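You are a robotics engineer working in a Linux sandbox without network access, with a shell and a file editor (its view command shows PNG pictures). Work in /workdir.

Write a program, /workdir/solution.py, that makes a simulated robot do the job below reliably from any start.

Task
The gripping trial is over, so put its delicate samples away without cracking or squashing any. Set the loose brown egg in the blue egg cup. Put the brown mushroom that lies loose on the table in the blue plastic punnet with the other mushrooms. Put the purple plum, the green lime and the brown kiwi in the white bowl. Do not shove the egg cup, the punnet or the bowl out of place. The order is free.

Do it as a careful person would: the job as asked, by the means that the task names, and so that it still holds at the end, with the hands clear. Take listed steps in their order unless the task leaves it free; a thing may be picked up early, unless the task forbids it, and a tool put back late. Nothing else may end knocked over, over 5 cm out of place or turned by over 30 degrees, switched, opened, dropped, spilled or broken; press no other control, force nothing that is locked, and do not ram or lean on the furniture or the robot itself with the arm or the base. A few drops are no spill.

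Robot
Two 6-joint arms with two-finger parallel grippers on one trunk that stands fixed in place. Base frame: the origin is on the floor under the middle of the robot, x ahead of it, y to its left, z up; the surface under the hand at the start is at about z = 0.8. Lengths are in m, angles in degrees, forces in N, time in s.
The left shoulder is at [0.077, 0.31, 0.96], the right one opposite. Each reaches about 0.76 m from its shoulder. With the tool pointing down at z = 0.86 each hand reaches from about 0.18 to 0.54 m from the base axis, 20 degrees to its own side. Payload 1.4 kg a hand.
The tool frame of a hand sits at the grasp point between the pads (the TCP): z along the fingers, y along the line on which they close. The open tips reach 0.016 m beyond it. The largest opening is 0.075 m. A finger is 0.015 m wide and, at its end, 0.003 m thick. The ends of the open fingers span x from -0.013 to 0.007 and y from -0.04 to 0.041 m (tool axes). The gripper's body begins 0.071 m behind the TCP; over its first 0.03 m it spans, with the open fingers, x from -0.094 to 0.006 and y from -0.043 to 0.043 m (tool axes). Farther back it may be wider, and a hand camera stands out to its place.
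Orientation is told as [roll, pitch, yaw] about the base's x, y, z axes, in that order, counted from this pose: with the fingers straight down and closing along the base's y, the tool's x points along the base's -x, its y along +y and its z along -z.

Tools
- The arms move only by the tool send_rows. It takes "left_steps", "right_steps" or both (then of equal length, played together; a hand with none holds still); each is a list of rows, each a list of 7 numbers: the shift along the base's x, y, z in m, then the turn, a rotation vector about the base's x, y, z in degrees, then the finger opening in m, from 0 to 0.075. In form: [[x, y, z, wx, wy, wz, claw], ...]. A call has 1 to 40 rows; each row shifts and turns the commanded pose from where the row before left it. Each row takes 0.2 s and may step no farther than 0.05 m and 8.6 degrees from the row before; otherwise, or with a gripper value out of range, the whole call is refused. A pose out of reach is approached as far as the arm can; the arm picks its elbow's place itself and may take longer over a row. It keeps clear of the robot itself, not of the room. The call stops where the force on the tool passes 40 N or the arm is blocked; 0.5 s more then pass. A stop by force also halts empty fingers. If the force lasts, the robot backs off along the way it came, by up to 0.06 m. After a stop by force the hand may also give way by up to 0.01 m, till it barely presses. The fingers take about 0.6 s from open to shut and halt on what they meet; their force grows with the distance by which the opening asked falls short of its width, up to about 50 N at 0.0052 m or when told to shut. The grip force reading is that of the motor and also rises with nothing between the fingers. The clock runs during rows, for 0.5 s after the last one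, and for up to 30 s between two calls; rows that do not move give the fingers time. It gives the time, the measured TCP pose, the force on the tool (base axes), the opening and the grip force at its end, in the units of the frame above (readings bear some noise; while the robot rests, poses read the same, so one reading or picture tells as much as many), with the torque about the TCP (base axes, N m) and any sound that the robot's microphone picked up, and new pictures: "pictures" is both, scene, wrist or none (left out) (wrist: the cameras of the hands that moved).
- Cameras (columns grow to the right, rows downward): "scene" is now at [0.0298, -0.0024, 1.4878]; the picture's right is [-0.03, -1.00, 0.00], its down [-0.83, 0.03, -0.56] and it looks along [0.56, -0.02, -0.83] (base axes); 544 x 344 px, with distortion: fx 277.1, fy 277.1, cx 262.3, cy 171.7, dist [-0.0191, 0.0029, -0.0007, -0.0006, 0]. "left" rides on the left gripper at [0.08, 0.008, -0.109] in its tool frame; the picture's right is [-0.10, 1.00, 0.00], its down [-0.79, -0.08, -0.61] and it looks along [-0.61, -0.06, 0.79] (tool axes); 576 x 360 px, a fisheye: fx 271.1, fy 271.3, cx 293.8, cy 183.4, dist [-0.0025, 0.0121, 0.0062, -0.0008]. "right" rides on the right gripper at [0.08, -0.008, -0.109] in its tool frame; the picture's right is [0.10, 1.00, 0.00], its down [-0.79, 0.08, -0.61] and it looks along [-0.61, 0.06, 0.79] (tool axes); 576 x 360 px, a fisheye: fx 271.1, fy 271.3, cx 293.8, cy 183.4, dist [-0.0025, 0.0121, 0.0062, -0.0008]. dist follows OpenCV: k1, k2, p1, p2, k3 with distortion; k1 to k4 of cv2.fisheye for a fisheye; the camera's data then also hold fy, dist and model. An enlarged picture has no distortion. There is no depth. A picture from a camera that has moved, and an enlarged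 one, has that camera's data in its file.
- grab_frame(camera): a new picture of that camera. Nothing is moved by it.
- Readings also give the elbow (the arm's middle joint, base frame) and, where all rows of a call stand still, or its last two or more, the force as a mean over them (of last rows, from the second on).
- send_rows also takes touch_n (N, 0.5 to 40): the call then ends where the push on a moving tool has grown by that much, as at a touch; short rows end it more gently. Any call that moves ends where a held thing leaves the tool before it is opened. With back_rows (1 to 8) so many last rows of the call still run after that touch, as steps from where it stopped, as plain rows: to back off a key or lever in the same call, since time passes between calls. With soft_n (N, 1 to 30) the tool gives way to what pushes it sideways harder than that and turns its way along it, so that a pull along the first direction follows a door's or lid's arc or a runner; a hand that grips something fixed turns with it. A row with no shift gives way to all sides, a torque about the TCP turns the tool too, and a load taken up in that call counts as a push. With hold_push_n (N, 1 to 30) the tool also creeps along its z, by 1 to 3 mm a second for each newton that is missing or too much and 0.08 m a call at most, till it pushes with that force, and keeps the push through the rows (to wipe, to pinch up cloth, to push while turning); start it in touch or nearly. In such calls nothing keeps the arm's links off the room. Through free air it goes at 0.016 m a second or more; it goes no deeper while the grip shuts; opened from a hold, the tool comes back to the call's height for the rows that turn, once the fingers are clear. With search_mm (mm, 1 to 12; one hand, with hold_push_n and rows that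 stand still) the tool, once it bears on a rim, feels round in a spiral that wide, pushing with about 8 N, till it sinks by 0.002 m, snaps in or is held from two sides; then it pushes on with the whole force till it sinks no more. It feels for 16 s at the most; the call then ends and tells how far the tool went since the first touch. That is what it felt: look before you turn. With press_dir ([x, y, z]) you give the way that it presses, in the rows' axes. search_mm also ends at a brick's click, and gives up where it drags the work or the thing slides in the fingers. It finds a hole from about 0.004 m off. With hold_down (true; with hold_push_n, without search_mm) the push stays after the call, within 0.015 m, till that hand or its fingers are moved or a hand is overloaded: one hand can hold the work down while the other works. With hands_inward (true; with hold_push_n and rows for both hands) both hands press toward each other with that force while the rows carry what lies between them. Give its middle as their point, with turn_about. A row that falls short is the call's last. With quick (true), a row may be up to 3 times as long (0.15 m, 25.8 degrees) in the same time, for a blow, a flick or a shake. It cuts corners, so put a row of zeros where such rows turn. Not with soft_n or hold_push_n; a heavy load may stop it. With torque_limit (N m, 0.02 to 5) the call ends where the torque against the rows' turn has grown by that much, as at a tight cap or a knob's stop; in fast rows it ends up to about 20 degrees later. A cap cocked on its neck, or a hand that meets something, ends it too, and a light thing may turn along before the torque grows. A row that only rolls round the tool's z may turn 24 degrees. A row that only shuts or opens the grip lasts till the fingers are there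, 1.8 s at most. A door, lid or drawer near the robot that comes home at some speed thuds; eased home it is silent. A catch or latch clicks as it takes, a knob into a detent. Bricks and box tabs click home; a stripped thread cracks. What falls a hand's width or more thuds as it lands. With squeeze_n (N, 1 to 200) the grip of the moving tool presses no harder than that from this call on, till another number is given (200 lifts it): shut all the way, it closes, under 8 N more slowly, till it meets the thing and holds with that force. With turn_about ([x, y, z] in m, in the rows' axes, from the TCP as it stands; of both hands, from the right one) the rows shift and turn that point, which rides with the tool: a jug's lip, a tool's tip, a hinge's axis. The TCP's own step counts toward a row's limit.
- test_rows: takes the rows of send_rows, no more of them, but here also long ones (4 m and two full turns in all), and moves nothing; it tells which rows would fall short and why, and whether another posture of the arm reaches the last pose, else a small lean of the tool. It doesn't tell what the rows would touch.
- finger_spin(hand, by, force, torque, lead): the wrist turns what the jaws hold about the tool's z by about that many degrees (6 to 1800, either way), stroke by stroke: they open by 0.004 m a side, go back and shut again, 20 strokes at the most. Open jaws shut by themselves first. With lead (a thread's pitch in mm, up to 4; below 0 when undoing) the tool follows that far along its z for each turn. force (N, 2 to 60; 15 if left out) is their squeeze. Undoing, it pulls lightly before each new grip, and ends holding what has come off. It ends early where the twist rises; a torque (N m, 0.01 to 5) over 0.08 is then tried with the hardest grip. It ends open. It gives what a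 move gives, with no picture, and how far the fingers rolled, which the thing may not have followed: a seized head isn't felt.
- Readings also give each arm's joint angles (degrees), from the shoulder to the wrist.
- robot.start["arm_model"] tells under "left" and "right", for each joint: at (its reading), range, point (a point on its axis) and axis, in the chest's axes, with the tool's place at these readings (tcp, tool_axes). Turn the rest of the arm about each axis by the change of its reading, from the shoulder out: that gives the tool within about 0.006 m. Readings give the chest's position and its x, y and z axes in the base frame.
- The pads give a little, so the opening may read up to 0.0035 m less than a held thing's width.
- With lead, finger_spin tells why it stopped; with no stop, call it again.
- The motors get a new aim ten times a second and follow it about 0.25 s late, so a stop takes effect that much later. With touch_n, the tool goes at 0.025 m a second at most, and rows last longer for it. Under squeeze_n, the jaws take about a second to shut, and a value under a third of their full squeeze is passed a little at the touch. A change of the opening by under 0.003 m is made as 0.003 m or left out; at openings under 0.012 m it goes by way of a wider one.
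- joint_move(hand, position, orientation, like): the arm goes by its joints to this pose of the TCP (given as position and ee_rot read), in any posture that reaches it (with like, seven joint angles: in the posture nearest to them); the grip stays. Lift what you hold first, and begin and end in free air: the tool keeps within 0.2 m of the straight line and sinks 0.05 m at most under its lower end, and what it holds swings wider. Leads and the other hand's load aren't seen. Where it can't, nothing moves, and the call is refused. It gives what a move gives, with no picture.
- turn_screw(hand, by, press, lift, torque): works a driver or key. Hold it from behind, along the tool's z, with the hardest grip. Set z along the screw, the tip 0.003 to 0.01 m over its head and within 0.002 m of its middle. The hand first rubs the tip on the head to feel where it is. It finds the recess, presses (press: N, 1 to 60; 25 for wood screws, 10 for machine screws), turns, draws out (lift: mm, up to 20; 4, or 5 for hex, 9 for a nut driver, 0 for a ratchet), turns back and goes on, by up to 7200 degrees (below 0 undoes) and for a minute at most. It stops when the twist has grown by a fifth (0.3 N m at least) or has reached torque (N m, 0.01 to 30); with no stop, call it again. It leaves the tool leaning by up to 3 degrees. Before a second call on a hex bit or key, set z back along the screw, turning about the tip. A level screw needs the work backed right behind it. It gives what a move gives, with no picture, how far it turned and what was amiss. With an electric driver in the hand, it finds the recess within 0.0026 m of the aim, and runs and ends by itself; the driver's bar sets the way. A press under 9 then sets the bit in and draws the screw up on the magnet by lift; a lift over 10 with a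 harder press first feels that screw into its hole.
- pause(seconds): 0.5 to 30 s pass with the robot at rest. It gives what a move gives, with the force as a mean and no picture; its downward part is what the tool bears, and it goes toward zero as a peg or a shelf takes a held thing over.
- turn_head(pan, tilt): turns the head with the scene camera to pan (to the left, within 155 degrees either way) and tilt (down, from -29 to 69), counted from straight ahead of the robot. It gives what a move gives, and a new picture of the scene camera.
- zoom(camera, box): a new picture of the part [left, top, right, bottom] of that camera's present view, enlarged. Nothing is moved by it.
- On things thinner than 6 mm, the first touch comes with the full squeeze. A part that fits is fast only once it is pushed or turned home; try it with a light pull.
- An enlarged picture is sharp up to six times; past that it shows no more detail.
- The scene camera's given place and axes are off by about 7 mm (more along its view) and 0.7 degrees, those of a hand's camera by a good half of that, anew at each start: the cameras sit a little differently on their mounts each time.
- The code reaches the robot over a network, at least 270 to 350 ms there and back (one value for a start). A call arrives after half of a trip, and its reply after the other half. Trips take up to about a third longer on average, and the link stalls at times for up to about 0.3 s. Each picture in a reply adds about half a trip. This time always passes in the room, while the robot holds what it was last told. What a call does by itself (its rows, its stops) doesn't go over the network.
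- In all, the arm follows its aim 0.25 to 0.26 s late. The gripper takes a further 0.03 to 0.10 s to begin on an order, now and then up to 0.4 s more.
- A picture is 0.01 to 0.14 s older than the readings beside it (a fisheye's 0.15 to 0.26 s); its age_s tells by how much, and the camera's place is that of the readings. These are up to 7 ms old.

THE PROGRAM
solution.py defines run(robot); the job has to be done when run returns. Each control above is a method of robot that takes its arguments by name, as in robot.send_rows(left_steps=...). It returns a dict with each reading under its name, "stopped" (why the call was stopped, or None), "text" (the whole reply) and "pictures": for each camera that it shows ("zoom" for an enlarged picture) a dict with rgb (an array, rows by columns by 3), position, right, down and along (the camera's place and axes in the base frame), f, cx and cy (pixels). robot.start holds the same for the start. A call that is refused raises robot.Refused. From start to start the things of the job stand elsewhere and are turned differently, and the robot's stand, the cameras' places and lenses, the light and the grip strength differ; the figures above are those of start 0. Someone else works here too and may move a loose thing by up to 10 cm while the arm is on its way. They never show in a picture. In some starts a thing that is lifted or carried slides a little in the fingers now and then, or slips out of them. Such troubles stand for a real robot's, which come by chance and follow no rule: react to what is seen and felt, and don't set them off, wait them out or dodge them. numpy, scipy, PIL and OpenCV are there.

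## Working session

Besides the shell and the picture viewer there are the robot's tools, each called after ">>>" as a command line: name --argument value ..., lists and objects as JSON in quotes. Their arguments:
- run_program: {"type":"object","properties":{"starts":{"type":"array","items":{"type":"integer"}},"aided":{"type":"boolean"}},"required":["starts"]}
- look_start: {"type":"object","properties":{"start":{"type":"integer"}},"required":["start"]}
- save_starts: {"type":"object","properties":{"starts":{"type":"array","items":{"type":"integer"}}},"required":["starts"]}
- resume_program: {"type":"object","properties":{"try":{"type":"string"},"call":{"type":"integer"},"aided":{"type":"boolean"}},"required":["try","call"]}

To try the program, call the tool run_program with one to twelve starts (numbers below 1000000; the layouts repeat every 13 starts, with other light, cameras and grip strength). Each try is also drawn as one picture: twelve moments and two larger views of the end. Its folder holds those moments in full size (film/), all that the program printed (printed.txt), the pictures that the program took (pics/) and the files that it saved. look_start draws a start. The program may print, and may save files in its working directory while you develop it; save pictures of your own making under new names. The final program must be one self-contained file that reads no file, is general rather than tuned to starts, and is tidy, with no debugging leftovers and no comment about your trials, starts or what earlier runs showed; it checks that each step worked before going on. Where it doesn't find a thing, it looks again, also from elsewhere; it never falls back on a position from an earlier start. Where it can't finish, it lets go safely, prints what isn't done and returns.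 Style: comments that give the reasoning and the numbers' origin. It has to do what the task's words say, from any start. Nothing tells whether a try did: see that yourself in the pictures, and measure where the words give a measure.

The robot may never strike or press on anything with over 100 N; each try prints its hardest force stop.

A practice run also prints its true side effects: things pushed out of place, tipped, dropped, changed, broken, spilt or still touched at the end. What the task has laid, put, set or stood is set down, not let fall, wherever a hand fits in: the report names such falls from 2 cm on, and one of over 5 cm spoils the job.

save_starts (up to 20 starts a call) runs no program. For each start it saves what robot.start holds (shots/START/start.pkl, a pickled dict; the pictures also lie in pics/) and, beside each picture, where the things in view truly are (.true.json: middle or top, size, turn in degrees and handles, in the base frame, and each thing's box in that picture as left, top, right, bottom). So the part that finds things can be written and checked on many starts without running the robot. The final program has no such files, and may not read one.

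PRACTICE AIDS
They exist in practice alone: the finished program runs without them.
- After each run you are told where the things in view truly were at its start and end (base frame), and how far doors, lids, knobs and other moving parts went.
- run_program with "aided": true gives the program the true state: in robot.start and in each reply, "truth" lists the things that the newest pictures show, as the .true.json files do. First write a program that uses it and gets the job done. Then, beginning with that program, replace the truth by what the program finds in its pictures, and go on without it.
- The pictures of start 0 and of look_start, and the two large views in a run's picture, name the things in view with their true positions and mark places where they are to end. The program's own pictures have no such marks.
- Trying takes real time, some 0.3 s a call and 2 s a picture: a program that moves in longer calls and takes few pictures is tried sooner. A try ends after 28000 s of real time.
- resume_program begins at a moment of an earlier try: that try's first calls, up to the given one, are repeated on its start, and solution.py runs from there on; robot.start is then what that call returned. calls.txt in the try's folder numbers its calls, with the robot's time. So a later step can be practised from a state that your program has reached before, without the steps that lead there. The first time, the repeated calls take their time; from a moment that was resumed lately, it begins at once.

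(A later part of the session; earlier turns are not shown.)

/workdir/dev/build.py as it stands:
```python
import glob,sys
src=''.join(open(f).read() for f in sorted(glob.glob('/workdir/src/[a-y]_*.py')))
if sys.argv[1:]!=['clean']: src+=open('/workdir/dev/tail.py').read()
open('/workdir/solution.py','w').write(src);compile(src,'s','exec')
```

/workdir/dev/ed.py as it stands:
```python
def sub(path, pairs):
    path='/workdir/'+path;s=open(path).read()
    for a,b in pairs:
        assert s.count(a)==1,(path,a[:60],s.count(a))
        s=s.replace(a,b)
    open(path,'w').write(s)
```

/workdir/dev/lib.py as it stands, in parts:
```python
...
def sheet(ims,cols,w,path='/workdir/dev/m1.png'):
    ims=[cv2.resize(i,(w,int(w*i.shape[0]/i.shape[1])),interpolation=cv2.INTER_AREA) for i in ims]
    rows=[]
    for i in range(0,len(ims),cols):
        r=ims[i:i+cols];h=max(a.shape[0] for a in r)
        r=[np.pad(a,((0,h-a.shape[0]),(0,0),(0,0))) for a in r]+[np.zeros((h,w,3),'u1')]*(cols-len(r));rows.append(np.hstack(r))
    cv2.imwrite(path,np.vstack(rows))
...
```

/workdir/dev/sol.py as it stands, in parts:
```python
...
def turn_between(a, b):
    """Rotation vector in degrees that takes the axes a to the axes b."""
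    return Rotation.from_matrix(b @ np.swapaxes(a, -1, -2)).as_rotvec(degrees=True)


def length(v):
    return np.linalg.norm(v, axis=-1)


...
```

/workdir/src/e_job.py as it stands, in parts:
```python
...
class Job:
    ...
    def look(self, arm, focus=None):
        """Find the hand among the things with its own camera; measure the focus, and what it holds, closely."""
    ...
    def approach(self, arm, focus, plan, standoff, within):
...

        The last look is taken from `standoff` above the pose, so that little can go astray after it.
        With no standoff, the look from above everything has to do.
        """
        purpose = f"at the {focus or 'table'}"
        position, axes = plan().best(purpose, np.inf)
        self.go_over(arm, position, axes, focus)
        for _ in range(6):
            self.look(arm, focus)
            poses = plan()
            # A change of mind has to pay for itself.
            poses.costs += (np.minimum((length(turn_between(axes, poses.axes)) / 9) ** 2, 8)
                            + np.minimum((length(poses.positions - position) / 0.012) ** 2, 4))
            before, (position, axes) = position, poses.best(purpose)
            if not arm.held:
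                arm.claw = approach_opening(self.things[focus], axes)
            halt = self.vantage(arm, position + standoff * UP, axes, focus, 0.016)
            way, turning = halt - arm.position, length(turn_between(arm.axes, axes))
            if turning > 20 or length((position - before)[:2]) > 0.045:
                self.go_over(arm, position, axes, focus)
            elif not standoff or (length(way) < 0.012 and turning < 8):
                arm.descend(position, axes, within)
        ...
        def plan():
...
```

>>> run_program --starts '[48,49,50,51,52,53,54,55,56,57,58,59]'

```text
start 48: the program ran to its end; ended at 280 s after 137 calls; force stops 0; side effects: none; picture: runs/015_start48/film.png
truly, at the start (base frame, m): egg middle [0.462, 0.287, 0.819], turned -23.0 degrees; egg cup middle [0.417, 0.415, 0.831], turned -15.0 degrees; brown mushroom middle [0.386, 0.092, 0.819], turned -98.0 degrees; mushroom punnet middle [0.505, 0.169, 0.825], turned -90.0 degrees; plum middle [0.497, -0.268, 0.827]; cereal bowl middle [0.495, -0.06, 0.834], turned -90.0 degrees; lime middle [0.373, -0.223, 0.824]; kiwi middle [0.367, 0.011, 0.823]; small brown mushroom middle [0.483, 0.232, 0.82], turned 110.0 degrees; small brown mushroom middle [0.48, 0.108, 0.821], turned -50.0 degrees; white mushroom middle [0.525, 0.204, 0.819], turned 11.0 degrees; left soft finger upper link middle [0.705, -0.603, 0.885], turned to -0.1 degrees (shut 0.0, open 40.0); left soft finger lower link middle [0.705, -0.603, 0.862], turned to -0.1 degrees (shut 0.0, open 40.0); left soft finger tip middle [0.705, -0.604, 0.908], turned to -0.0 degrees (shut 0.0, open 40.0); left soft finger root middle [0.705, -0.603, 0.839], turned to -0.2 degrees (shut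 0.0, open 40.0); small foam sheet middle [0.825, -0.304, 0.802], turned -90.0 degrees
truly, at the end (base frame, m): egg middle [0.418, 0.417, 0.861], turned -16.0 degrees; egg cup middle [0.419, 0.417, 0.831], turned -18.0 degrees; brown mushroom middle [0.473, 0.177, 0.823], turned 8.0 degrees; mushroom punnet middle [0.505, 0.169, 0.825], turned -90.0 degrees; plum middle [0.469, -0.034, 0.85]; cereal bowl middle [0.494, -0.06, 0.834], turned -89.0 degrees; lime middle [0.466, -0.084, 0.845]; kiwi middle [0.513, -0.052, 0.834]; force gauge middle [0.511, -0.83, 1.042], slid to -0.0 (shut 0.0, open 0.065)
truly, parts that move: left soft finger upper link turns from 0 (shut) to 40 (open) degrees: -0.1 at the start, -0.1 to -0.1 on the way, -0.1 at the end; left soft finger lower link turns from 0 (shut) to 40 (open) degrees: -0.1 at the start, -0.1 to -0.1 on the way, -0.1 at the end; left soft finger tip turns from 0 (shut) to 40 (open) degrees: -0 at the start, -0 to -0 on the way, -0 at the end; left soft finger root turns from 0 (shut) to 40 (open) degrees: -0.2 at the start, -0.2 to -0.2 on the way, -0.2 at the end; force gauge slides from 0 (shut) to 65 (open) mm: -0 at the start, -0 to -0 on the way, -0 at the end
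the kiwi is in the bowl
the lime is in the bowl
the plum is in the bowl
the mushroom is in the punnet
the egg is in the egg cup

start 49: the program ran to its end; ended at 265 s after 141 calls; force stops 0; side effects: none; picture: runs/015_start49/film.png
truly, at the start (base frame, m): egg middle [0.522, 0.222, 0.819], turned 10.0 degrees; egg cup middle [0.644, 0.322, 0.831], turned -142.0 degrees; brown mushroom middle [0.531, 0.016, 0.819], turned 12.0 degrees; mushroom punnet middle [0.683, 0.07, 0.825], turned -90.0 degrees; plum middle [0.658, -0.352, 0.827]; cereal bowl middle [0.672, -0.148, 0.834], turned -166.0 degrees; lime middle [0.477, -0.215, 0.824]; kiwi middle [0.515, -0.067, 0.823]; small brown mushroom middle [0.661, 0.133, 0.82], turned 109.0 degrees; white mushroom middle [0.703, 0.105, 0.819], turned 10.0 degrees; small brown mushroom middle [0.688, 0.045, 0.82], turned 42.0 degrees; small brown mushroom middle [0.658, 0.009, 0.821], turned -50.0 degrees; white mushroom middle [0.725, 0.04, 0.818], turned -132.0 degrees
truly, at the end (base frame, m): egg middle [0.644, 0.322, 0.859], turned -13.0 degrees; egg cup middle [0.644, 0.322, 0.831], turned -142.0 degrees; brown mushroom middle [0.664, 0.081, 0.823], turned 18.0 degrees; mushroom punnet middle [0.683, 0.07, 0.825], turned -90.0 degrees; plum middle [0.651, -0.119, 0.846]; cereal bowl middle [0.672, -0.148, 0.834], turned -166.0 degrees; lime middle [0.649, -0.167, 0.844]; kiwi middle [0.7, -0.144, 0.838]
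truly, parts that move: left soft finger upper link turns from 0 (shut) to 40 (open) degrees: -0.1 at the start, -0.1 to -0.1 on the way, -0.1 at the end; left soft finger tip turns from 0 (shut) to 40 (open) degrees: -0 at the start, -0 to -0 on the way, -0 at the end; left soft finger lower link turns from 0 (shut) to 40 (open) degrees: -0.1 at the start, -0.1 to -0.1 on the way, -0.1 at the end; left soft finger root turns from 0 (shut) to 40 (open) degrees: -0.2 at the start, -0.2 to -0.2 on the way, -0.2 at the end
the kiwi is in the bowl
the lime is in the bowl
the plum is in the bowl
the mushroom is in the punnet
the egg is in the egg cup

start 50: the program ran to its end; ended at 260 s after 143 calls; force stops 0; side effects: none; picture: runs/015_start50/film.png
truly, at the start (base frame, m): egg middle [0.613, 0.182, 0.825], turned -68.0 degrees; egg cup middle [0.6, 0.29, 0.831], turned 50.0 degrees; brown mushroom middle [0.474, 0.111, 0.819], turned -130.0 degrees; mushroom punnet middle [0.588, 0.069, 0.825], turned -90.0 degrees; plum middle [0.561, -0.411, 0.827]; cereal bowl middle [0.578, -0.16, 0.834], turned -90.0 degrees; lime middle [0.456, -0.344, 0.824]; kiwi middle [0.448, -0.156, 0.823]; small brown mushroom middle [0.566, 0.132, 0.82], turned 109.0 degrees; white mushroom middle [0.608, 0.104, 0.819], turned 10.0 degrees; small brown mushroom middle [0.593, 0.045, 0.82], turned 43.0 degrees; small brown mushroom middle [0.562, 0.008, 0.821], turned -50.0 degrees; white mushroom middle [0.63, 0.039, 0.818], turned -133.0 degrees
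truly, at the end (base frame, m): egg middle [0.6, 0.291, 0.87], turned 40.0 degrees; egg cup middle [0.6, 0.29, 0.831], turned 51.0 degrees; brown mushroom middle [0.567, 0.07, 0.824], turned -144.0 degrees; mushroom punnet middle [0.588, 0.069, 0.825], turned -90.0 degrees; plum middle [0.596, -0.194, 0.858]; cereal bowl middle [0.578, -0.16, 0.834], turned -90.0 degrees; lime middle [0.545, -0.179, 0.846]; kiwi middle [0.596, -0.151, 0.834]; force gauge middle [0.511, -0.93, 1.042], slid to -0.0 (shut 0.0, open 0.065)
truly, parts that move: force gauge slides from 0 (shut) to 65 (open) mm: -0 at the start, -0 to -0 on the way, -0 at the end; left soft finger upper link turns from 0 (shut) to 40 (open) degrees: -0.1 at the start, -0.1 to -0.1 on the way, -0.1 at the end; left soft finger tip turns from 0 (shut) to 40 (open) degrees: -0 at the start, -0 to -0 on the way, -0 at the end; left soft finger lower link turns from 0 (shut) to 40 (open) degrees: -0.1 at the start, -0.1 to -0.1 on the way, -0.1 at the end; left soft finger root turns from 0 (shut) to 40 (open) degrees: -0.2 at the start, -0.2 to -0.2 on the way, -0.2 at the end; air pump switch slides from 0 (shut) to 16 (open) mm: 0 at the start, 0 to 0 on the way, 0 at the end; right soft finger tip turns from 0 (shut) to 40 (open) degrees: -0 at the start, -0 to -0 on the way, -0 at the end; right soft finger upper link turns from 0 (shut) to 40 (open) degrees: -0.1 at the start, -0.1 to -0.1 on the way, -0.1 at the end
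the kiwi is in the bowl
the lime is in the bowl
the plum is in the bowl
the mushroom is in the punnet
the egg is in the egg cup

start 51: the program ran to its end; ended at 293 s after 150 calls; force stops 0; side effects: none; picture: runs/015_start51/film.png
truly, at the start (base frame, m): egg middle [0.512, 0.29, 0.819], turned -53.0 degrees; egg cup middle [0.592, 0.368, 0.831], turned 10.0 degrees; brown mushroom middle [0.376, 0.091, 0.819], turned 5.0 degrees; mushroom punnet middle [0.593, 0.07, 0.825], turned -90.0 degrees; plum middle [0.624, -0.33, 0.827]; cereal bowl middle [0.6, -0.124, 0.834], turned 2.0 degrees; lime middle [0.462, -0.33, 0.824]; kiwi middle [0.459, 0.047, 0.823]; small brown mushroom middle [0.568, 0.009, 0.821], turned -50.0 degrees; small brown mushroom middle [0.598, 0.045, 0.82], turned 42.0 degrees; white mushroom middle [0.635, 0.04, 0.818], turned -132.0 degrees
truly, at the end (base frame, m): egg middle [0.592, 0.368, 0.868], turned -168.0 degrees; egg cup middle [0.592, 0.368, 0.831], turned 10.0 degrees; brown mushroom middle [0.562, 0.079, 0.822], turned 59.0 degrees; mushroom punnet middle [0.593, 0.07, 0.825], turned -90.0 degrees; plum middle [0.619, -0.162, 0.86]; cereal bowl middle [0.6, -0.124, 0.834], turned 2.0 degrees; lime middle [0.571, -0.15, 0.847]; kiwi middle [0.616, -0.117, 0.834]; force gauge middle [0.511, -0.93, 1.042], slid to -0.0 (shut 0.0, open 0.065)
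truly, parts that move: left soft finger upper link turns from 0 (shut) to 40 (open) degrees: -0.1 at the start, -0.1 to -0.1 on the way, -0.1 at the end; left soft finger tip turns from 0 (shut) to 40 (open) degrees: -0 at the start, -0 to -0 on the way, -0 at the end; left soft finger lower link turns from 0 (shut) to 40 (open) degrees: -0.1 at the start, -0.1 to -0.1 on the way, -0.1 at the end; left soft finger root turns from 0 (shut) to 40 (open) degrees: -0.2 at the start, -0.2 to -0.2 on the way, -0.2 at the end; force gauge slides from 0 (shut) to 65 (open) mm: -0 at the start, -0 to -0 on the way, -0 at the end
the kiwi is in the bowl
the lime is in the bowl
the plum is in the bowl
the mushroom is in the punnet
the egg is in the egg cup

start 52: the program ran to its end; ended at 257 s after 134 calls; force stops 0; side effects: none; picture: runs/015_start52/film.png
truly, at the start (base frame, m): egg middle [0.486, 0.345, 0.819], turned 170.0 degrees; egg cup middle [0.469, 0.204, 0.831], turned -169.0 degrees; brown mushroom middle [0.377, 0.164, 0.819], turned -33.0 degrees; mushroom punnet middle [0.578, 0.07, 0.825], turned -90.0 degrees; plum middle [0.553, -0.389, 0.827]; cereal bowl middle [0.581, -0.185, 0.834], turned 90.0 degrees; lime middle [0.442, -0.404, 0.824]; kiwi middle [0.404, -0.179, 0.823]; small brown mushroom middle [0.553, 0.009, 0.821], turned -50.0 degrees; small brown mushroom middle [0.583, 0.045, 0.82], turned 42.0 degrees; white mushroom middle [0.62, 0.04, 0.818], turned -132.0 degrees; small brown mushroom middle [0.556, 0.133, 0.82], turned 109.0 degrees
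truly, at the end (base frame, m): egg middle [0.47, 0.204, 0.859], turned 168.0 degrees; egg cup middle [0.469, 0.204, 0.831], turned -168.0 degrees; brown mushroom middle [0.542, 0.084, 0.822], turned 38.0 degrees; mushroom punnet middle [0.578, 0.07, 0.825], turned -90.0 degrees; plum middle [0.571, -0.223, 0.852]; cereal bowl middle [0.581, -0.185, 0.834], turned 90.0 degrees; lime middle [0.549, -0.176, 0.848]; kiwi middle [0.604, -0.183, 0.836]; force gauge middle [0.511, -0.93, 1.042], slid to -0.0 (shut 0.0, open 0.065)
truly, parts that move: left soft finger upper link turns from 0 (shut) to 40 (open) degrees: -0.1 at the start, -0.1 to -0.1 on the way, -0.1 at the end; left soft finger tip turns from 0 (shut) to 40 (open) degrees: -0 at the start, -0 to -0 on the way, -0 at the end; left soft finger lower link turns from 0 (shut) to 40 (open) degrees: -0.1 at the start, -0.1 to -0.1 on the way, -0.1 at the end; left soft finger root turns from 0 (shut) to 40 (open) degrees: -0.2 at the start, -0.2 to -0.2 on the way, -0.2 at the end; air pump switch slides from 0 (shut) to 16 (open) mm: 0 at the start, 0 to 0 on the way, 0 at the end; right soft finger tip turns from 0 (shut) to 40 (open) degrees: -0 at the start, -0 to -0 on the way, -0 at the end; right soft finger upper link turns from 0 (shut) to 40 (open) degrees: -0.1 at the start, -0.1 to -0.1 on the way, -0.1 at the end; force gauge slides from 0 (shut) to 65 (open) mm: -0 at the start, -0 to -0 on the way, -0 at the end
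the kiwi is in the bowl
the lime is in the bowl
the plum is in the bowl
the mushroom is in the punnet
the egg is in the egg cup

start 53: the program ran to its end; ended at 252 s after 132 calls; force stops 0; side effects: none; picture: runs/015_start53/film.png
truly, at the start (base frame, m): egg middle [0.606, 0.235, 0.819], turned 65.0 degrees; egg cup middle [0.597, 0.389, 0.831], turned -69.0 degrees; brown mushroom middle [0.554, 0.007, 0.819], turned 30.0 degrees; mushroom punnet middle [0.687, 0.12, 0.825], turned -90.0 degrees; plum middle [0.641, -0.36, 0.827]; cereal bowl middle [0.677, -0.11, 0.834], turned -90.0 degrees; lime middle [0.586, -0.282, 0.824]; kiwi middle [0.502, -0.09, 0.823]; small brown mushroom middle [0.665, 0.183, 0.82], turned 109.0 degrees; white mushroom middle [0.707, 0.155, 0.819], turned 10.0 degrees; small brown mushroom middle [0.662, 0.059, 0.821], turned -50.0 degrees; small brown mushroom middle [0.692, 0.095, 0.82], turned 42.0 degrees; white mushroom middle [0.729, 0.09, 0.818], turned -132.0 degrees
truly, at the end (base frame, m): egg middle [0.597, 0.39, 0.86], turned -32.0 degrees; egg cup middle [0.597, 0.389, 0.831], turned -69.0 degrees; brown mushroom middle [0.664, 0.13, 0.823], turned 60.0 degrees; mushroom punnet middle [0.687, 0.12, 0.825], turned -90.0 degrees; plum middle [0.658, -0.076, 0.849]; cereal bowl middle [0.677, -0.11, 0.834], turned -90.0 degrees; lime middle [0.652, -0.127, 0.844]; kiwi middle [0.704, -0.105, 0.837]; force gauge middle [0.611, -0.88, 1.042], slid to -0.0 (shut 0.0, open 0.065)
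truly, parts that move: left soft finger upper link turns from 0 (shut) to 40 (open) degrees: -0.1 at the start, -0.1 to -0.1 on the way, -0.1 at the end; left soft finger tip turns from 0 (shut) to 40 (open) degrees: -0 at the start, -0 to -0 on the way, -0 at the end; left soft finger lower link turns from 0 (shut) to 40 (open) degrees: -0.1 at the start, -0.1 to -0.1 on the way, -0.1 at the end; left soft finger root turns from 0 (shut) to 40 (open) degrees: -0.2 at the start, -0.2 to -0.2 on the way, -0.2 at the end; right soft finger tip turns from 0 (shut) to 40 (open) degrees: -0 at the start, -0 to -0 on the way, -0 at the end; right soft finger upper link turns from 0 (shut) to 40 (open) degrees: -0.1 at the start, -0.1 to -0.1 on the way, -0.1 at the end; air pump switch slides from 0 (shut) to 16 (open) mm: 0 at the start, 0 to 0 on the way, 0 at the end; right soft finger lower link turns from 0 (shut) to 40 (open) degrees: -0.1 at the start, -0.1 to -0.1 on the way, -0.1 at the end
the kiwi is in the bowl
the lime is in the bowl
the plum is in the bowl
the mushroom is in the punnet
the egg is in the egg cup

start 54: the program ran to its end; ended at 256 s after 142 calls; force stops 0; side effects: none; picture: runs/015_start54/film.png
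truly, at the start (base frame, m): egg middle [0.507, 0.402, 0.819], turned -163.0 degrees; egg cup middle [0.618, 0.268, 0.831], turned 53.0 degrees; brown mushroom middle [0.421, 0.125, 0.819], turned -179.0 degrees; mushroom punnet middle [0.624, 0.12, 0.825], turned -90.0 degrees; plum middle [0.577, -0.343, 0.827]; cereal bowl middle [0.632, -0.064, 0.834], turned 2.0 degrees; lime middle [0.662, -0.272, 0.824]; kiwi middle [0.505, 0.064, 0.823]; small brown mushroom middle [0.599, 0.059, 0.821], turned -50.0 degrees
truly, at the end (base frame, m): egg middle [0.618, 0.268, 0.859], turned -77.0 degrees; egg cup middle [0.618, 0.268, 0.831], turned 53.0 degrees; brown mushroom middle [0.593, 0.144, 0.822], turned -140.0 degrees; mushroom punnet middle [0.624, 0.12, 0.825], turned -90.0 degrees; plum middle [0.628, -0.023, 0.851]; cereal bowl middle [0.632, -0.064, 0.834], turned 2.0 degrees; lime middle [0.594, -0.071, 0.853]; kiwi middle [0.647, -0.068, 0.832]; force gauge middle [0.561, -0.88, 1.042], slid to -0.0 (shut 0.0, open 0.065)
truly, parts that move: force gauge slides from 0 (shut) to 65 (open) mm: -0 at the start, -0 to -0 on the way, -0 at the end; gauge zero key slides from 0 (shut) to 2 (open) mm: -0 at the start, -0 to -0 on the way, -0 at the end; left soft finger upper link turns from 0 (shut) to 40 (open) degrees: -0.1 at the start, -0.1 to -0.1 on the way, -0.1 at the end; left soft finger tip turns from 0 (shut) to 40 (open) degrees: -0 at the start, -0 to -0 on the way, -0 at the end; left soft finger lower link turns from 0 (shut) to 40 (open) degrees: -0.1 at the start, -0.1 to -0.1 on the way, -0.1 at the end; left soft finger root turns from 0 (shut) to 40 (open) degrees: -0.2 at the start, -0.2 to -0.2 on the way, -0.2 at the end; right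 soft finger lower link turns from 0 (shut) to 40 (open) degrees: -0.1 at the start, -0.1 to -0.1 on the way, -0.1 at the end; right soft finger upper link turns from 0 (shut) to 40 (open) degrees: -0.1 at the start, -0.1 to -0.1 on the way, -0.1 at the end
the kiwi is in the bowl
the lime is in the bowl
the plum is in the bowl
the mushroom is in the punnet
the egg is in the egg cup

start 55: the program ran to its end; ended at 255 s after 144 calls; force stops 0; side effects: none; picture: runs/015_start55/film.png
truly, at the start (base frame, m): egg middle [0.626, 0.366, 0.82], turned -94.0 degrees; egg cup middle [0.639, 0.443, 0.831], turned -119.0 degrees; brown mushroom middle [0.525, 0.214, 0.819], turned -180.0 degrees; mushroom punnet middle [0.64, 0.151, 0.825], turned -90.0 degrees; plum middle [0.664, -0.316, 0.827]; cereal bowl middle [0.63, -0.079, 0.834], turned -90.0 degrees; lime middle [0.505, -0.101, 0.824]; kiwi middle [0.513, 0.046, 0.823]; small brown mushroom middle [0.618, 0.214, 0.82], turned 109.0 degrees; white mushroom middle [0.66, 0.186, 0.819], turned 10.0 degrees; small brown mushroom middle [0.645, 0.126, 0.82], turned 42.0 degrees; small brown mushroom middle [0.615, 0.09, 0.821], turned -50.0 degrees; white mushroom middle [0.682, 0.121, 0.818], turned -132.0 degrees
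truly, at the end (base frame, m): egg middle [0.64, 0.443, 0.859], turned 22.0 degrees; egg cup middle [0.639, 0.443, 0.831], turned -120.0 degrees; brown mushroom middle [0.619, 0.16, 0.823], turned 180.0 degrees; mushroom punnet middle [0.64, 0.151, 0.825], turned -90.0 degrees; plum middle [0.591, -0.071, 0.856]; cereal bowl middle [0.63, -0.079, 0.834], turned -90.0 degrees; lime middle [0.62, -0.113, 0.841]; kiwi middle [0.643, -0.066, 0.833]; gauge power key middle [0.578, -0.864, 0.995], slid to -0.0 (shut 0.0, open 0.002); force gauge middle [0.611, -0.88, 1.042], slid to -0.0 (shut 0.0, open 0.065)
truly, parts that move: force gauge slides from 0 (shut) to 65 (open) mm: -0 at the start, -0 to -0 on the way, -0 at the end; gauge power key slides from 0 (shut) to 2 (open) mm: -0 at the start, -0 to -0 on the way, -0 at the end; left soft finger upper link turns from 0 (shut) to 40 (open) degrees: -0.1 at the start, -0.1 to -0.1 on the way, -0.1 at the end; left soft finger tip turns from 0 (shut) to 40 (open) degrees: -0 at the start, -0 to -0 on the way, -0 at the end; left soft finger lower link turns from 0 (shut) to 40 (open) degrees: -0.1 at the start, -0.1 to -0.1 on the way, -0.1 at the end; left soft finger root turns from 0 (shut) to 40 (open) degrees: -0.2 at the start, -0.2 to -0.2 on the way, -0.2 at the end; air pump switch slides from 0 (shut) to 16 (open) mm: 0 at the start, 0 to 0 on the way, 0 at the end
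the kiwi is in the bowl
the lime is in the bowl
the plum is in the bowl
the mushroom is in the punnet
the egg is in the egg cup

start 56: the program ran to its end; ended at 287 s after 143 calls; force stops 0; side effects: none; picture: runs/015_start56/film.png
truly, at the start (base frame, m): egg middle [0.412, 0.438, 0.819], turned -73.0 degrees; egg cup middle [0.432, 0.351, 0.831], turned -112.0 degrees; brown mushroom middle [0.435, 0.277, 0.819], turned -5.0 degrees; mushroom punnet middle [0.54, 0.153, 0.825], turned -90.0 degrees; plum middle [0.505, -0.223, 0.827]; cereal bowl middle [0.53, -0.09, 0.834], turned 90.0 degrees; lime middle [0.468, -0.334, 0.824]; kiwi middle [0.395, 0.055, 0.823]; small brown mushroom middle [0.518, 0.216, 0.82], turned 109.0 degrees; white mushroom middle [0.56, 0.188, 0.819], turned 10.0 degrees; small brown mushroom middle [0.545, 0.128, 0.82], turned 42.0 degrees; small brown mushroom middle [0.515, 0.092, 0.821], turned -50.0 degrees; white mushroom middle [0.582, 0.123, 0.818], turned -132.0 degrees
truly, at the end (base frame, m): egg middle [0.435, 0.349, 0.868], turned -29.0 degrees; egg cup middle [0.435, 0.349, 0.831], turned -112.0 degrees; brown mushroom middle [0.511, 0.156, 0.823], turned 47.0 degrees; mushroom punnet middle [0.54, 0.153, 0.825], turned -90.0 degrees; plum middle [0.557, -0.123, 0.859]; cereal bowl middle [0.53, -0.09, 0.834], turned 90.0 degrees; lime middle [0.5, -0.109, 0.852]; kiwi middle [0.547, -0.08, 0.834]; force gauge middle [0.511, -0.88, 1.042], slid to -0.0 (shut 0.0, open 0.065)
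truly, parts that move: left soft finger upper link turns from 0 (shut) to 40 (open) degrees: -0.1 at the start, -0.1 to -0.1 on the way, -0.1 at the end; left soft finger tip turns from 0 (shut) to 40 (open) degrees: -0 at the start, -0 to -0 on the way, -0 at the end; left soft finger lower link turns from 0 (shut) to 40 (open) degrees: -0.1 at the start, -0.1 to -0.1 on the way, -0.1 at the end; left soft finger root turns from 0 (shut) to 40 (open) degrees: -0.2 at the start, -0.2 to -0.2 on the way, -0.2 at the end; force gauge slides from 0 (shut) to 65 (open) mm: -0 at the start, -0 to -0 on the way, -0 at the end
the kiwi is in the bowl
the lime is in the bowl
the plum is in the bowl
the mushroom is in the punnet
the egg is in the egg cup

start 57: the program ran to its end; ended at 259 s after 132 calls; force stops 0; side effects: none; picture: runs/015_start57/film.png
truly, at the start (base frame, m): egg middle [0.47, 0.333, 0.819], turned 2.0 degrees; egg cup middle [0.667, 0.366, 0.831], turned 27.0 degrees; brown mushroom middle [0.497, 0.241, 0.819], turned -6.0 degrees; mushroom punnet middle [0.622, 0.17, 0.825], turned -90.0 degrees; plum middle [0.666, -0.333, 0.827]; cereal bowl middle [0.574, -0.047, 0.834], turned 67.0 degrees; lime middle [0.475, -0.242, 0.824]; kiwi middle [0.451, 0.124, 0.823]; small brown mushroom middle [0.6, 0.233, 0.82], turned 109.0 degrees; white mushroom middle [0.642, 0.205, 0.819], turned 10.0 degrees; small brown mushroom middle [0.597, 0.109, 0.821], turned -50.0 degrees; small brown mushroom middle [0.627, 0.145, 0.82], turned 42.0 degrees; white mushroom middle [0.664, 0.14, 0.818], turned -132.0 degrees
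truly, at the end (base frame, m): egg middle [0.667, 0.366, 0.859], turned -15.0 degrees; egg cup middle [0.667, 0.366, 0.831], turned 26.0 degrees; brown mushroom middle [0.59, 0.181, 0.822], turned 34.0 degrees; mushroom punnet middle [0.622, 0.17, 0.825], turned -90.0 degrees; plum middle [0.552, -0.081, 0.857]; cereal bowl middle [0.574, -0.047, 0.834], turned 67.0 degrees; lime middle [0.539, -0.031, 0.854]; kiwi middle [0.588, -0.046, 0.832]; force gauge middle [0.561, -0.83, 1.042], slid to -0.0 (shut 0.0, open 0.065)
truly, parts that move: force gauge slides from 0 (shut) to 65 (open) mm: -0 at the start, -0 to -0 on the way, -0 at the end; left soft finger tip turns from 0 (shut) to 40 (open) degrees: -0 at the start, -0 to -0 on the way, -0 at the end; left soft finger upper link turns from 0 (shut) to 40 (open) degrees: -0.1 at the start, -0.1 to -0.1 on the way, -0.1 at the end; left soft finger lower link turns from 0 (shut) to 40 (open) degrees: -0.1 at the start, -0.1 to -0.1 on the way, -0.1 at the end; left soft finger root turns from 0 (shut) to 40 (open) degrees: -0.2 at the start, -0.2 to -0.2 on the way, -0.2 at the end; air pump switch slides from 0 (shut) to 16 (open) mm: 0 at the start, 0 to 0 on the way, 0 at the end; right soft finger tip turns from 0 (shut) to 40 (open) degrees: -0 at the start, -0 to -0 on the way, -0 at the end; right soft finger upper link turns from 0 (shut) to 40 (open) degrees: -0.1 at the start, -0.1 to -0.1 on the way, -0.1 at the end
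the kiwi is in the bowl
the lime is in the bowl
the plum is in the bowl
the mushroom is in the punnet
the egg is in the egg cup

start 58: the program ran to its end; ended at 273 s after 134 calls; force stops 0; side effects: none; picture: runs/015_start58/film.png
truly, at the start (base frame, m): egg middle [0.468, 0.318, 0.819], turned -148.0 degrees; egg cup middle [0.618, 0.282, 0.831], turned 63.0 degrees; brown mushroom middle [0.451, 0.044, 0.819], turned 145.0 degrees; mushroom punnet middle [0.59, 0.086, 0.825], turned -90.0 degrees; plum middle [0.631, -0.36, 0.827]; cereal bowl middle [0.58, -0.144, 0.834], turned -90.0 degrees; lime middle [0.541, -0.379, 0.824]; kiwi middle [0.434, -0.121, 0.823]; small brown mushroom middle [0.565, 0.025, 0.821], turned -50.0 degrees; small brown mushroom middle [0.595, 0.061, 0.82], turned 42.0 degrees; small brown mushroom middle [0.568, 0.149, 0.82], turned 109.0 degrees; white mushroom middle [0.632, 0.056, 0.818], turned -132.0 degrees
truly, at the end (base frame, m): egg middle [0.618, 0.282, 0.86], turned -44.0 degrees; egg cup middle [0.618, 0.282, 0.831], turned 64.0 degrees; brown mushroom middle [0.555, 0.094, 0.823], turned -147.0 degrees; mushroom punnet middle [0.59, 0.086, 0.825], turned -90.0 degrees; plum middle [0.596, -0.104, 0.859]; cereal bowl middle [0.58, -0.144, 0.834], turned -90.0 degrees; lime middle [0.542, -0.134, 0.855]; kiwi middle [0.595, -0.147, 0.833]; force gauge middle [0.561, -0.88, 1.042], slid to -0.0 (shut 0.0, open 0.065)
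truly, parts that move: gauge power key slides from 0 (shut) to 2 (open) mm: -0 at the start, -0 to -0 on the way, -0 at the end; gauge zero key slides from 0 (shut) to 2 (open) mm: -0 at the start, -0 to -0 on the way, -0 at the end; force gauge slides from 0 (shut) to 65 (open) mm: -0 at the start, -0 to -0 on the way, -0 at the end; left soft finger upper link turns from 0 (shut) to 40 (open) degrees: -0.1 at the start, -0.1 to -0.1 on the way, -0.1 at the end; left soft finger tip turns from 0 (shut) to 40 (open) degrees: -0 at the start, -0 to -0 on the way, -0 at the end; left soft finger lower link turns from 0 (shut) to 40 (open) degrees: -0.1 at the start, -0.1 to -0.1 on the way, -0.1 at the end; left soft finger root turns from 0 (shut) to 40 (open) degrees: -0.2 at the start, -0.2 to -0.2 on the way, -0.2 at the end; right soft finger tip turns from 0 (shut) to 40 (open) degrees: -0 at the start, -0 to -0 on the way, -0 at the end
the kiwi is in the bowl
the lime is in the bowl
the plum is in the bowl
the mushroom is in the punnet
the egg is in the egg cup

start 59: the program ran to its end; ended at 279 s after 147 calls; force stops 0; side effects: kiwi was let fall 3 cm into its place; picture: runs/015_start59/film.png
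truly, at the start (base frame, m): egg middle [0.492, 0.46, 0.82], turned -160.0 degrees; egg cup middle [0.627, 0.36, 0.831], turned 133.0 degrees; brown mushroom middle [0.502, 0.121, 0.819], turned -30.0 degrees; mushroom punnet middle [0.64, 0.159, 0.825], turned -90.0 degrees; plum middle [0.604, -0.227, 0.827]; cereal bowl middle [0.642, -0.065, 0.834], turned -1.0 degrees; lime middle [0.506, -0.142, 0.824]; kiwi middle [0.5, -0.037, 0.823]; small brown mushroom middle [0.618, 0.222, 0.82], turned 109.0 degrees; white mushroom middle [0.66, 0.194, 0.819], turned 10.0 degrees; small brown mushroom middle [0.615, 0.098, 0.821], turned -50.0 degrees; small brown mushroom middle [0.645, 0.134, 0.82], turned 42.0 degrees; white mushroom middle [0.682, 0.129, 0.818], turned -132.0 degrees
truly, at the end (base frame, m): egg middle [0.627, 0.36, 0.859], turned -74.0 degrees; egg cup middle [0.627, 0.36, 0.831], turned 133.0 degrees; brown mushroom middle [0.632, 0.171, 0.824], turned 93.0 degrees; mushroom punnet middle [0.64, 0.159, 0.825], turned -90.0 degrees; plum middle [0.637, -0.019, 0.858]; cereal bowl middle [0.679, -0.02, 0.834], turned -6.0 degrees; lime middle [0.686, 0.02, 0.862]; kiwi middle [0.679, -0.026, 0.831]; force gauge middle [0.611, -0.88, 1.042], slid to -0.0 (shut 0.0, open 0.065)
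truly, parts that move: force gauge slides from 0 (shut) to 65 (open) mm: -0 at the start, -0 to -0 on the way, -0 at the end
the kiwi is in the bowl
the lime is in the bowl
the plum is in the bowl
the mushroom is in the punnet
the egg is in the egg cup
```

```bash
cd /workdir; mkdir -p keep; cp solution.py keep/v015.py; cp -r src keep/src015; ls runs/015_start59 runs/015_start59/pics | head -40; sed -n 14,45p runs/015_start59/calls.txt | cut -c1-150
```

```text
runs/015_start59:
calls.txt
film
film.png
pics
printed.txt
solution.py

runs/015_start59/pics:
000_left.json
000_left.png
000_right.json
000_right.png
000_scene.json
000_scene.png
006_scene.json
006_scene.png
007_zoom.json
007_zoom.png
008_zoom.json
008_zoom.png
009_zoom.json
009_zoom.png
010_zoom.json
010_zoom.png
011_zoom.json
011_zoom.png
012_zoom.json
012_zoom.png
013_zoom.json
013_zoom.png
014_zoom.json
014_zoom.png
015_zoom.json
015_zoom.png
017_zoom.json
017_zoom.png
018_zoom.json
018_zoom.png
021_right.json
14 17.0 s zoom
15 17.5 s zoom
16 18.0 s zoom
17 25.5 s send_rows
18 25.9 s grab_frame
19 26.6 s zoom
20 27.3 s grab_frame
21 29.4 s send_rows
22 29.7 s grab_frame
23 30.4 s zoom
24 31.2 s grab_frame
25 33.7 s send_rows
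26 36.5 s send_rows
27 39.9 s send_rows
28 43.8 s send_rows
29 44.1 s grab_frame
30 44.9 s zoom
31 49.8 s send_rows
32 50.8 s send_rows
33 52.0 s send_rows
34 54.3 s send_rows
35 55.5 s send_rows
36 55.8 s grab_frame
37 56.5 s zoom
38 57.3 s zoom
39 64.2 s send_rows
40 65.6 s turn_head
41 66.2 s zoom
42 66.9 s zoom
43 67.4 s zoom
44 73.9 s send_rows
45 74.2 s grab_frame
```

View /workdir/runs/015_start59/film.png

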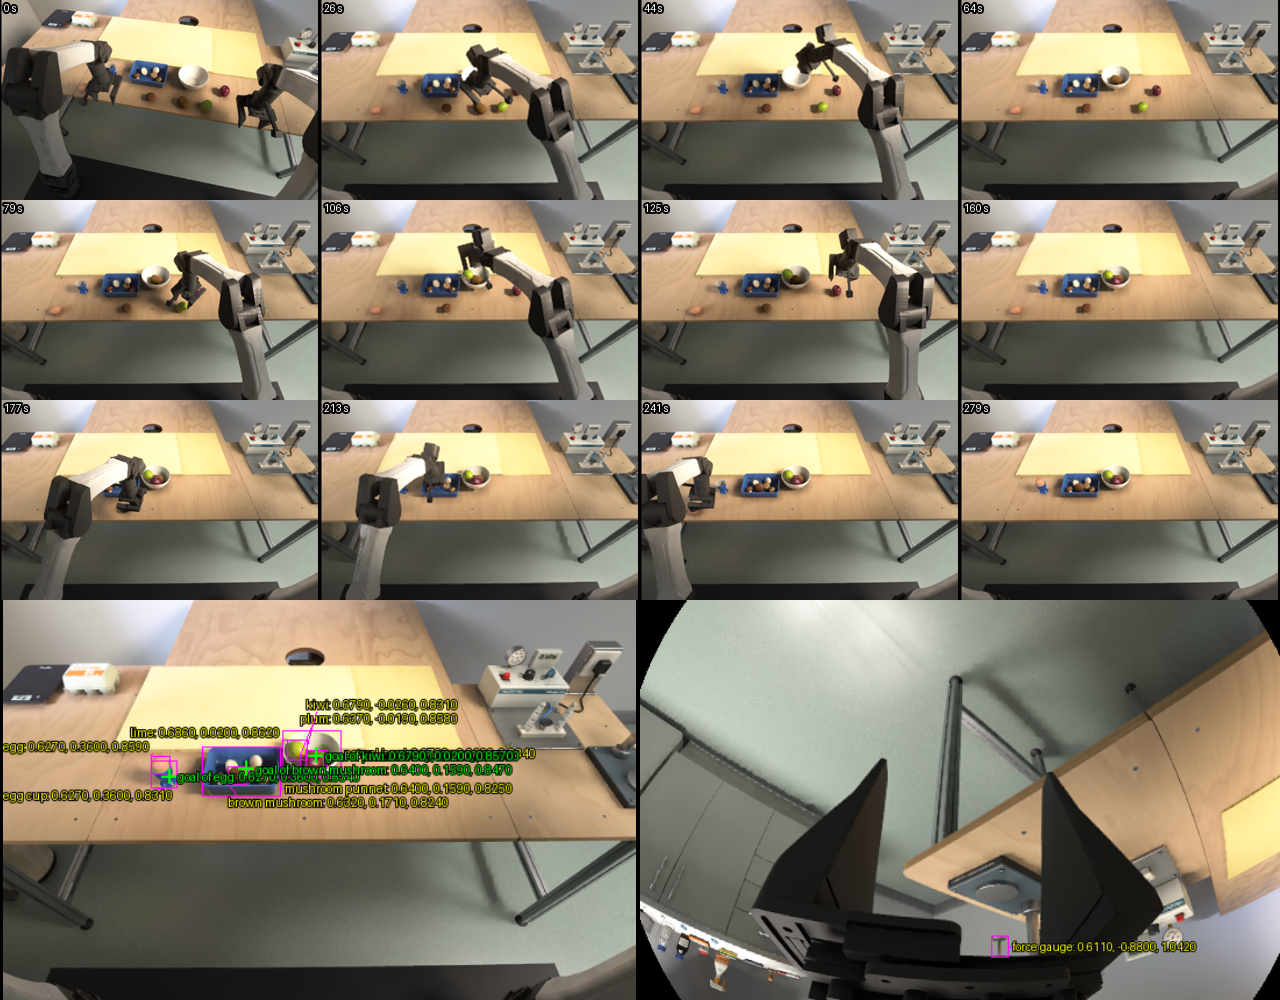

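```bash
cd /workdir/dev; python build.py
```

```text
(no output)
```

>>> run_program --starts '[59]' --aided true

```text
start 59: the program ran to its end; ended at 289 s after 154 calls; force stops 0; side effects: none; picture: runs/016_start59/film.png
truly, at the start (base frame, m): egg middle [0.492, 0.46, 0.82], turned -160.0 degrees; egg cup middle [0.627, 0.36, 0.831], turned 133.0 degrees; brown mushroom middle [0.502, 0.121, 0.819], turned -30.0 degrees; mushroom punnet middle [0.64, 0.159, 0.825], turned -90.0 degrees; plum middle [0.604, -0.227, 0.827]; cereal bowl middle [0.642, -0.065, 0.834], turned -1.0 degrees; lime middle [0.506, -0.142, 0.824]; kiwi middle [0.5, -0.037, 0.823]; small brown mushroom middle [0.618, 0.222, 0.82], turned 109.0 degrees; white mushroom middle [0.66, 0.194, 0.819], turned 10.0 degrees; small brown mushroom middle [0.615, 0.098, 0.821], turned -50.0 degrees; small brown mushroom middle [0.645, 0.134, 0.82], turned 42.0 degrees; white mushroom middle [0.682, 0.129, 0.818], turned -132.0 degrees
truly, at the end (base frame, m): egg middle [0.627, 0.36, 0.859], turned -72.0 degrees; egg cup middle [0.627, 0.36, 0.831], turned 133.0 degrees; brown mushroom middle [0.609, 0.167, 0.822], turned 18.0 degrees; mushroom punnet middle [0.64, 0.159, 0.825], turned -90.0 degrees; plum middle [0.668, -0.09, 0.844]; cereal bowl middle [0.642, -0.065, 0.834], turned -2.0 degrees; lime middle [0.616, -0.081, 0.845]; kiwi middle [0.657, -0.04, 0.838]; force gauge middle [0.611, -0.88, 1.042], slid to -0.0 (shut 0.0, open 0.065)
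truly, parts that move: force gauge slides from 0 (shut) to 65 (open) mm: -0 at the start, -0 to -0 on the way, -0 at the end
the mushroom is not where it was; looking again
the kiwi is in the bowl
the lime is in the bowl
the plum is in the bowl
the mushroom is in the punnet
the egg is in the egg cup
```

```bash
cd /workdir/dev; ls ../runs/015_start59/pics | grep png | sed -n 14,32p | tr '\n' ' '; python - <<'E'
from lib import *
d='/workdir/runs/015_start59/pics/'
fs=[f for f in sorted(glob.glob(d+'*.png')) if 20<=int(f.split('/')[-1][:3])<=45]
ims=[]
for f in fs[:12]:
    im=cv2.imread(f);cv2.putText(im,f.split('/')[-1],(5,24),0,.9,(0,255,0),2);ims.append(im)
sheet(ims,3,420)
E
```

```text
017_zoom.png 018_zoom.png 021_right.png 022_zoom.png 023_scene.png 025_right.png 026_zoom.png 027_scene.png 034_right.png 035_zoom.png 043_right.png 044_zoom.png 045_zoom.png 048_scene.png 049_zoom.png 050_zoom.png 051_zoom.png 054_right.png 055_zoom.png 
```

View /workdir/dev/m1.png

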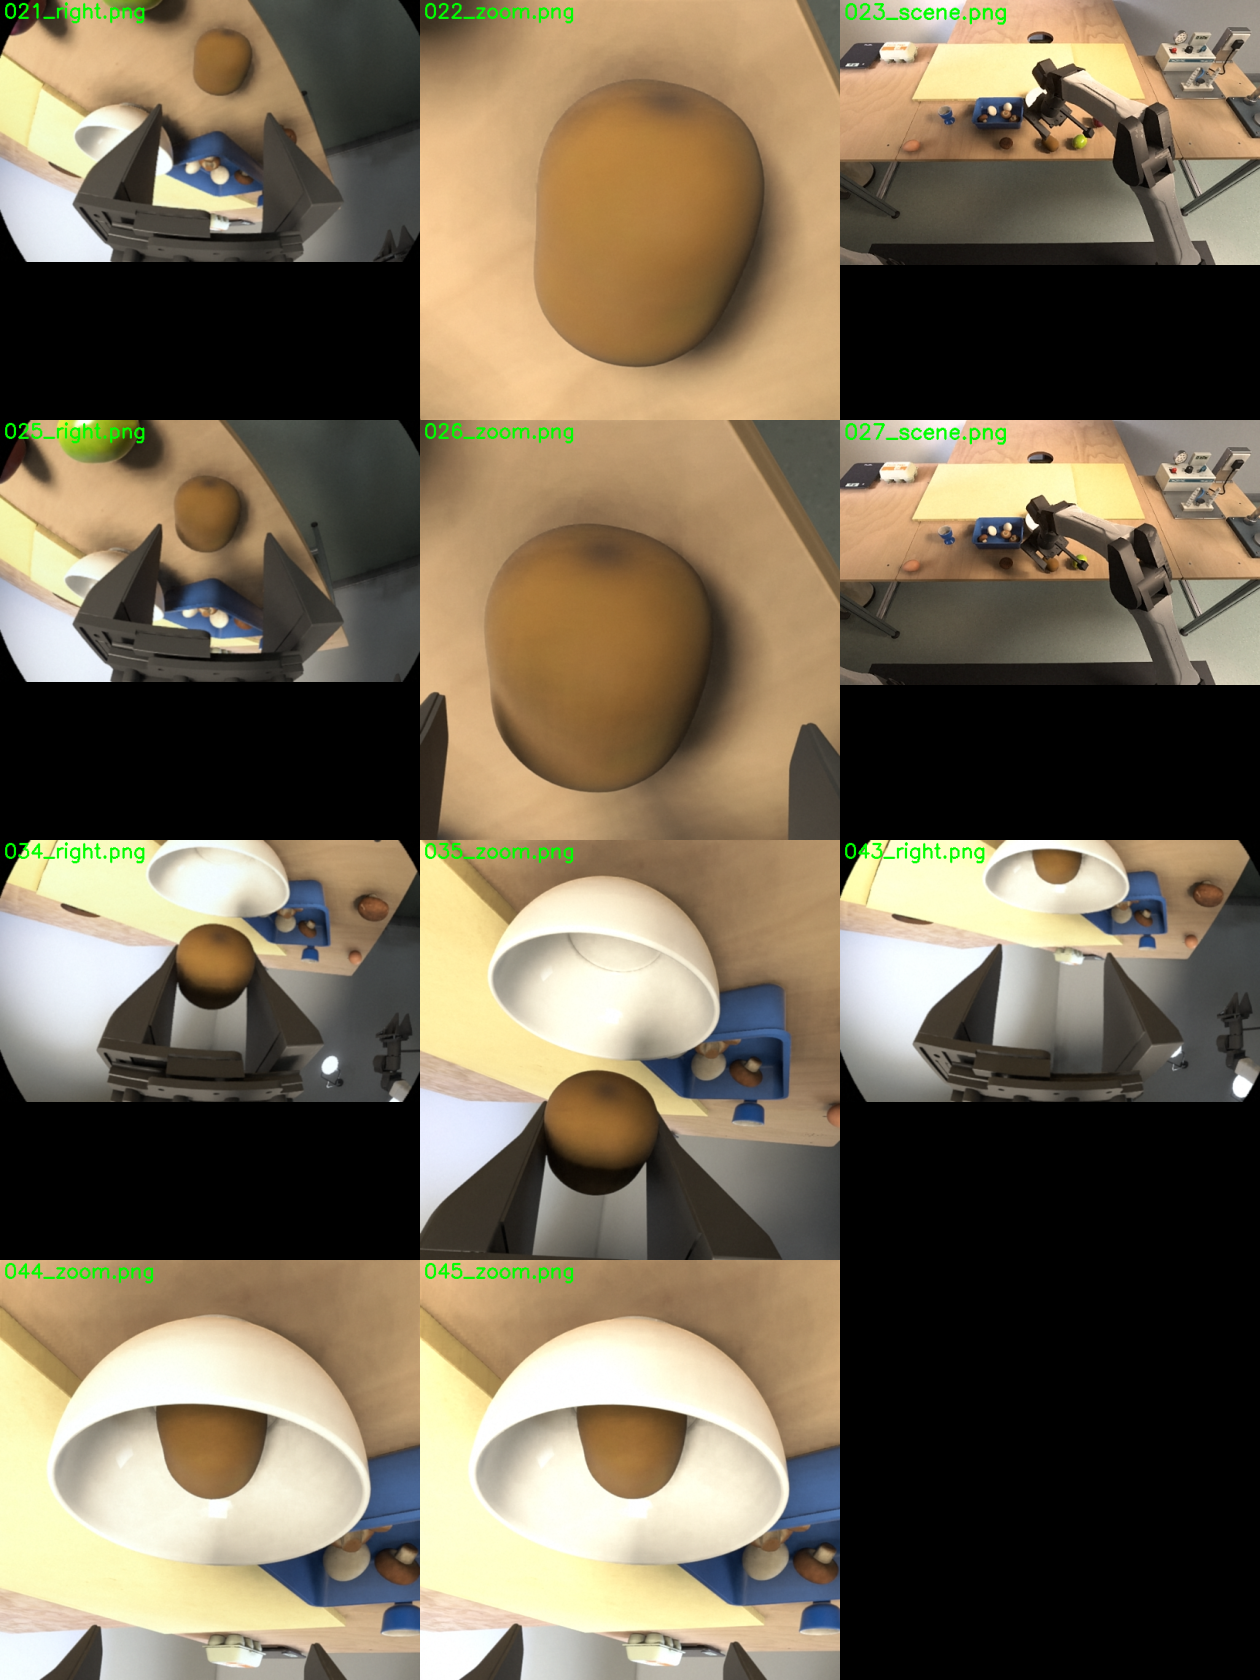

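```bash
cd /workdir/dev; python - <<'E'
from ed import sub
sub('src/e_job.py',[('''            self.look(arm, focus)
            poses = plan()
            # A change of mind has to pay for itself.
            poses.costs += (np.minimum((length(turn_between(axes, poses.axes)) / 9) ** 2, 8)
                            + np.minimum((length(poses.positions - position) / 0.012) ** 2, 4))
''','''            was = self.things.get(focus)
            self.look(arm, focus)
            poses = plan()
            # A change of mind has to pay for itself; going along with a thing that has been moved is none.
            same = position + self.things[focus].position - was.position if focus else position
            poses.costs += (np.minimum((length(turn_between(axes, poses.axes)) / 9) ** 2, 8)
                            + np.minimum((length(poses.positions - same) / 0.012) ** 2, 4))
''')])
E
python build.py
```

```text
(no output)
```

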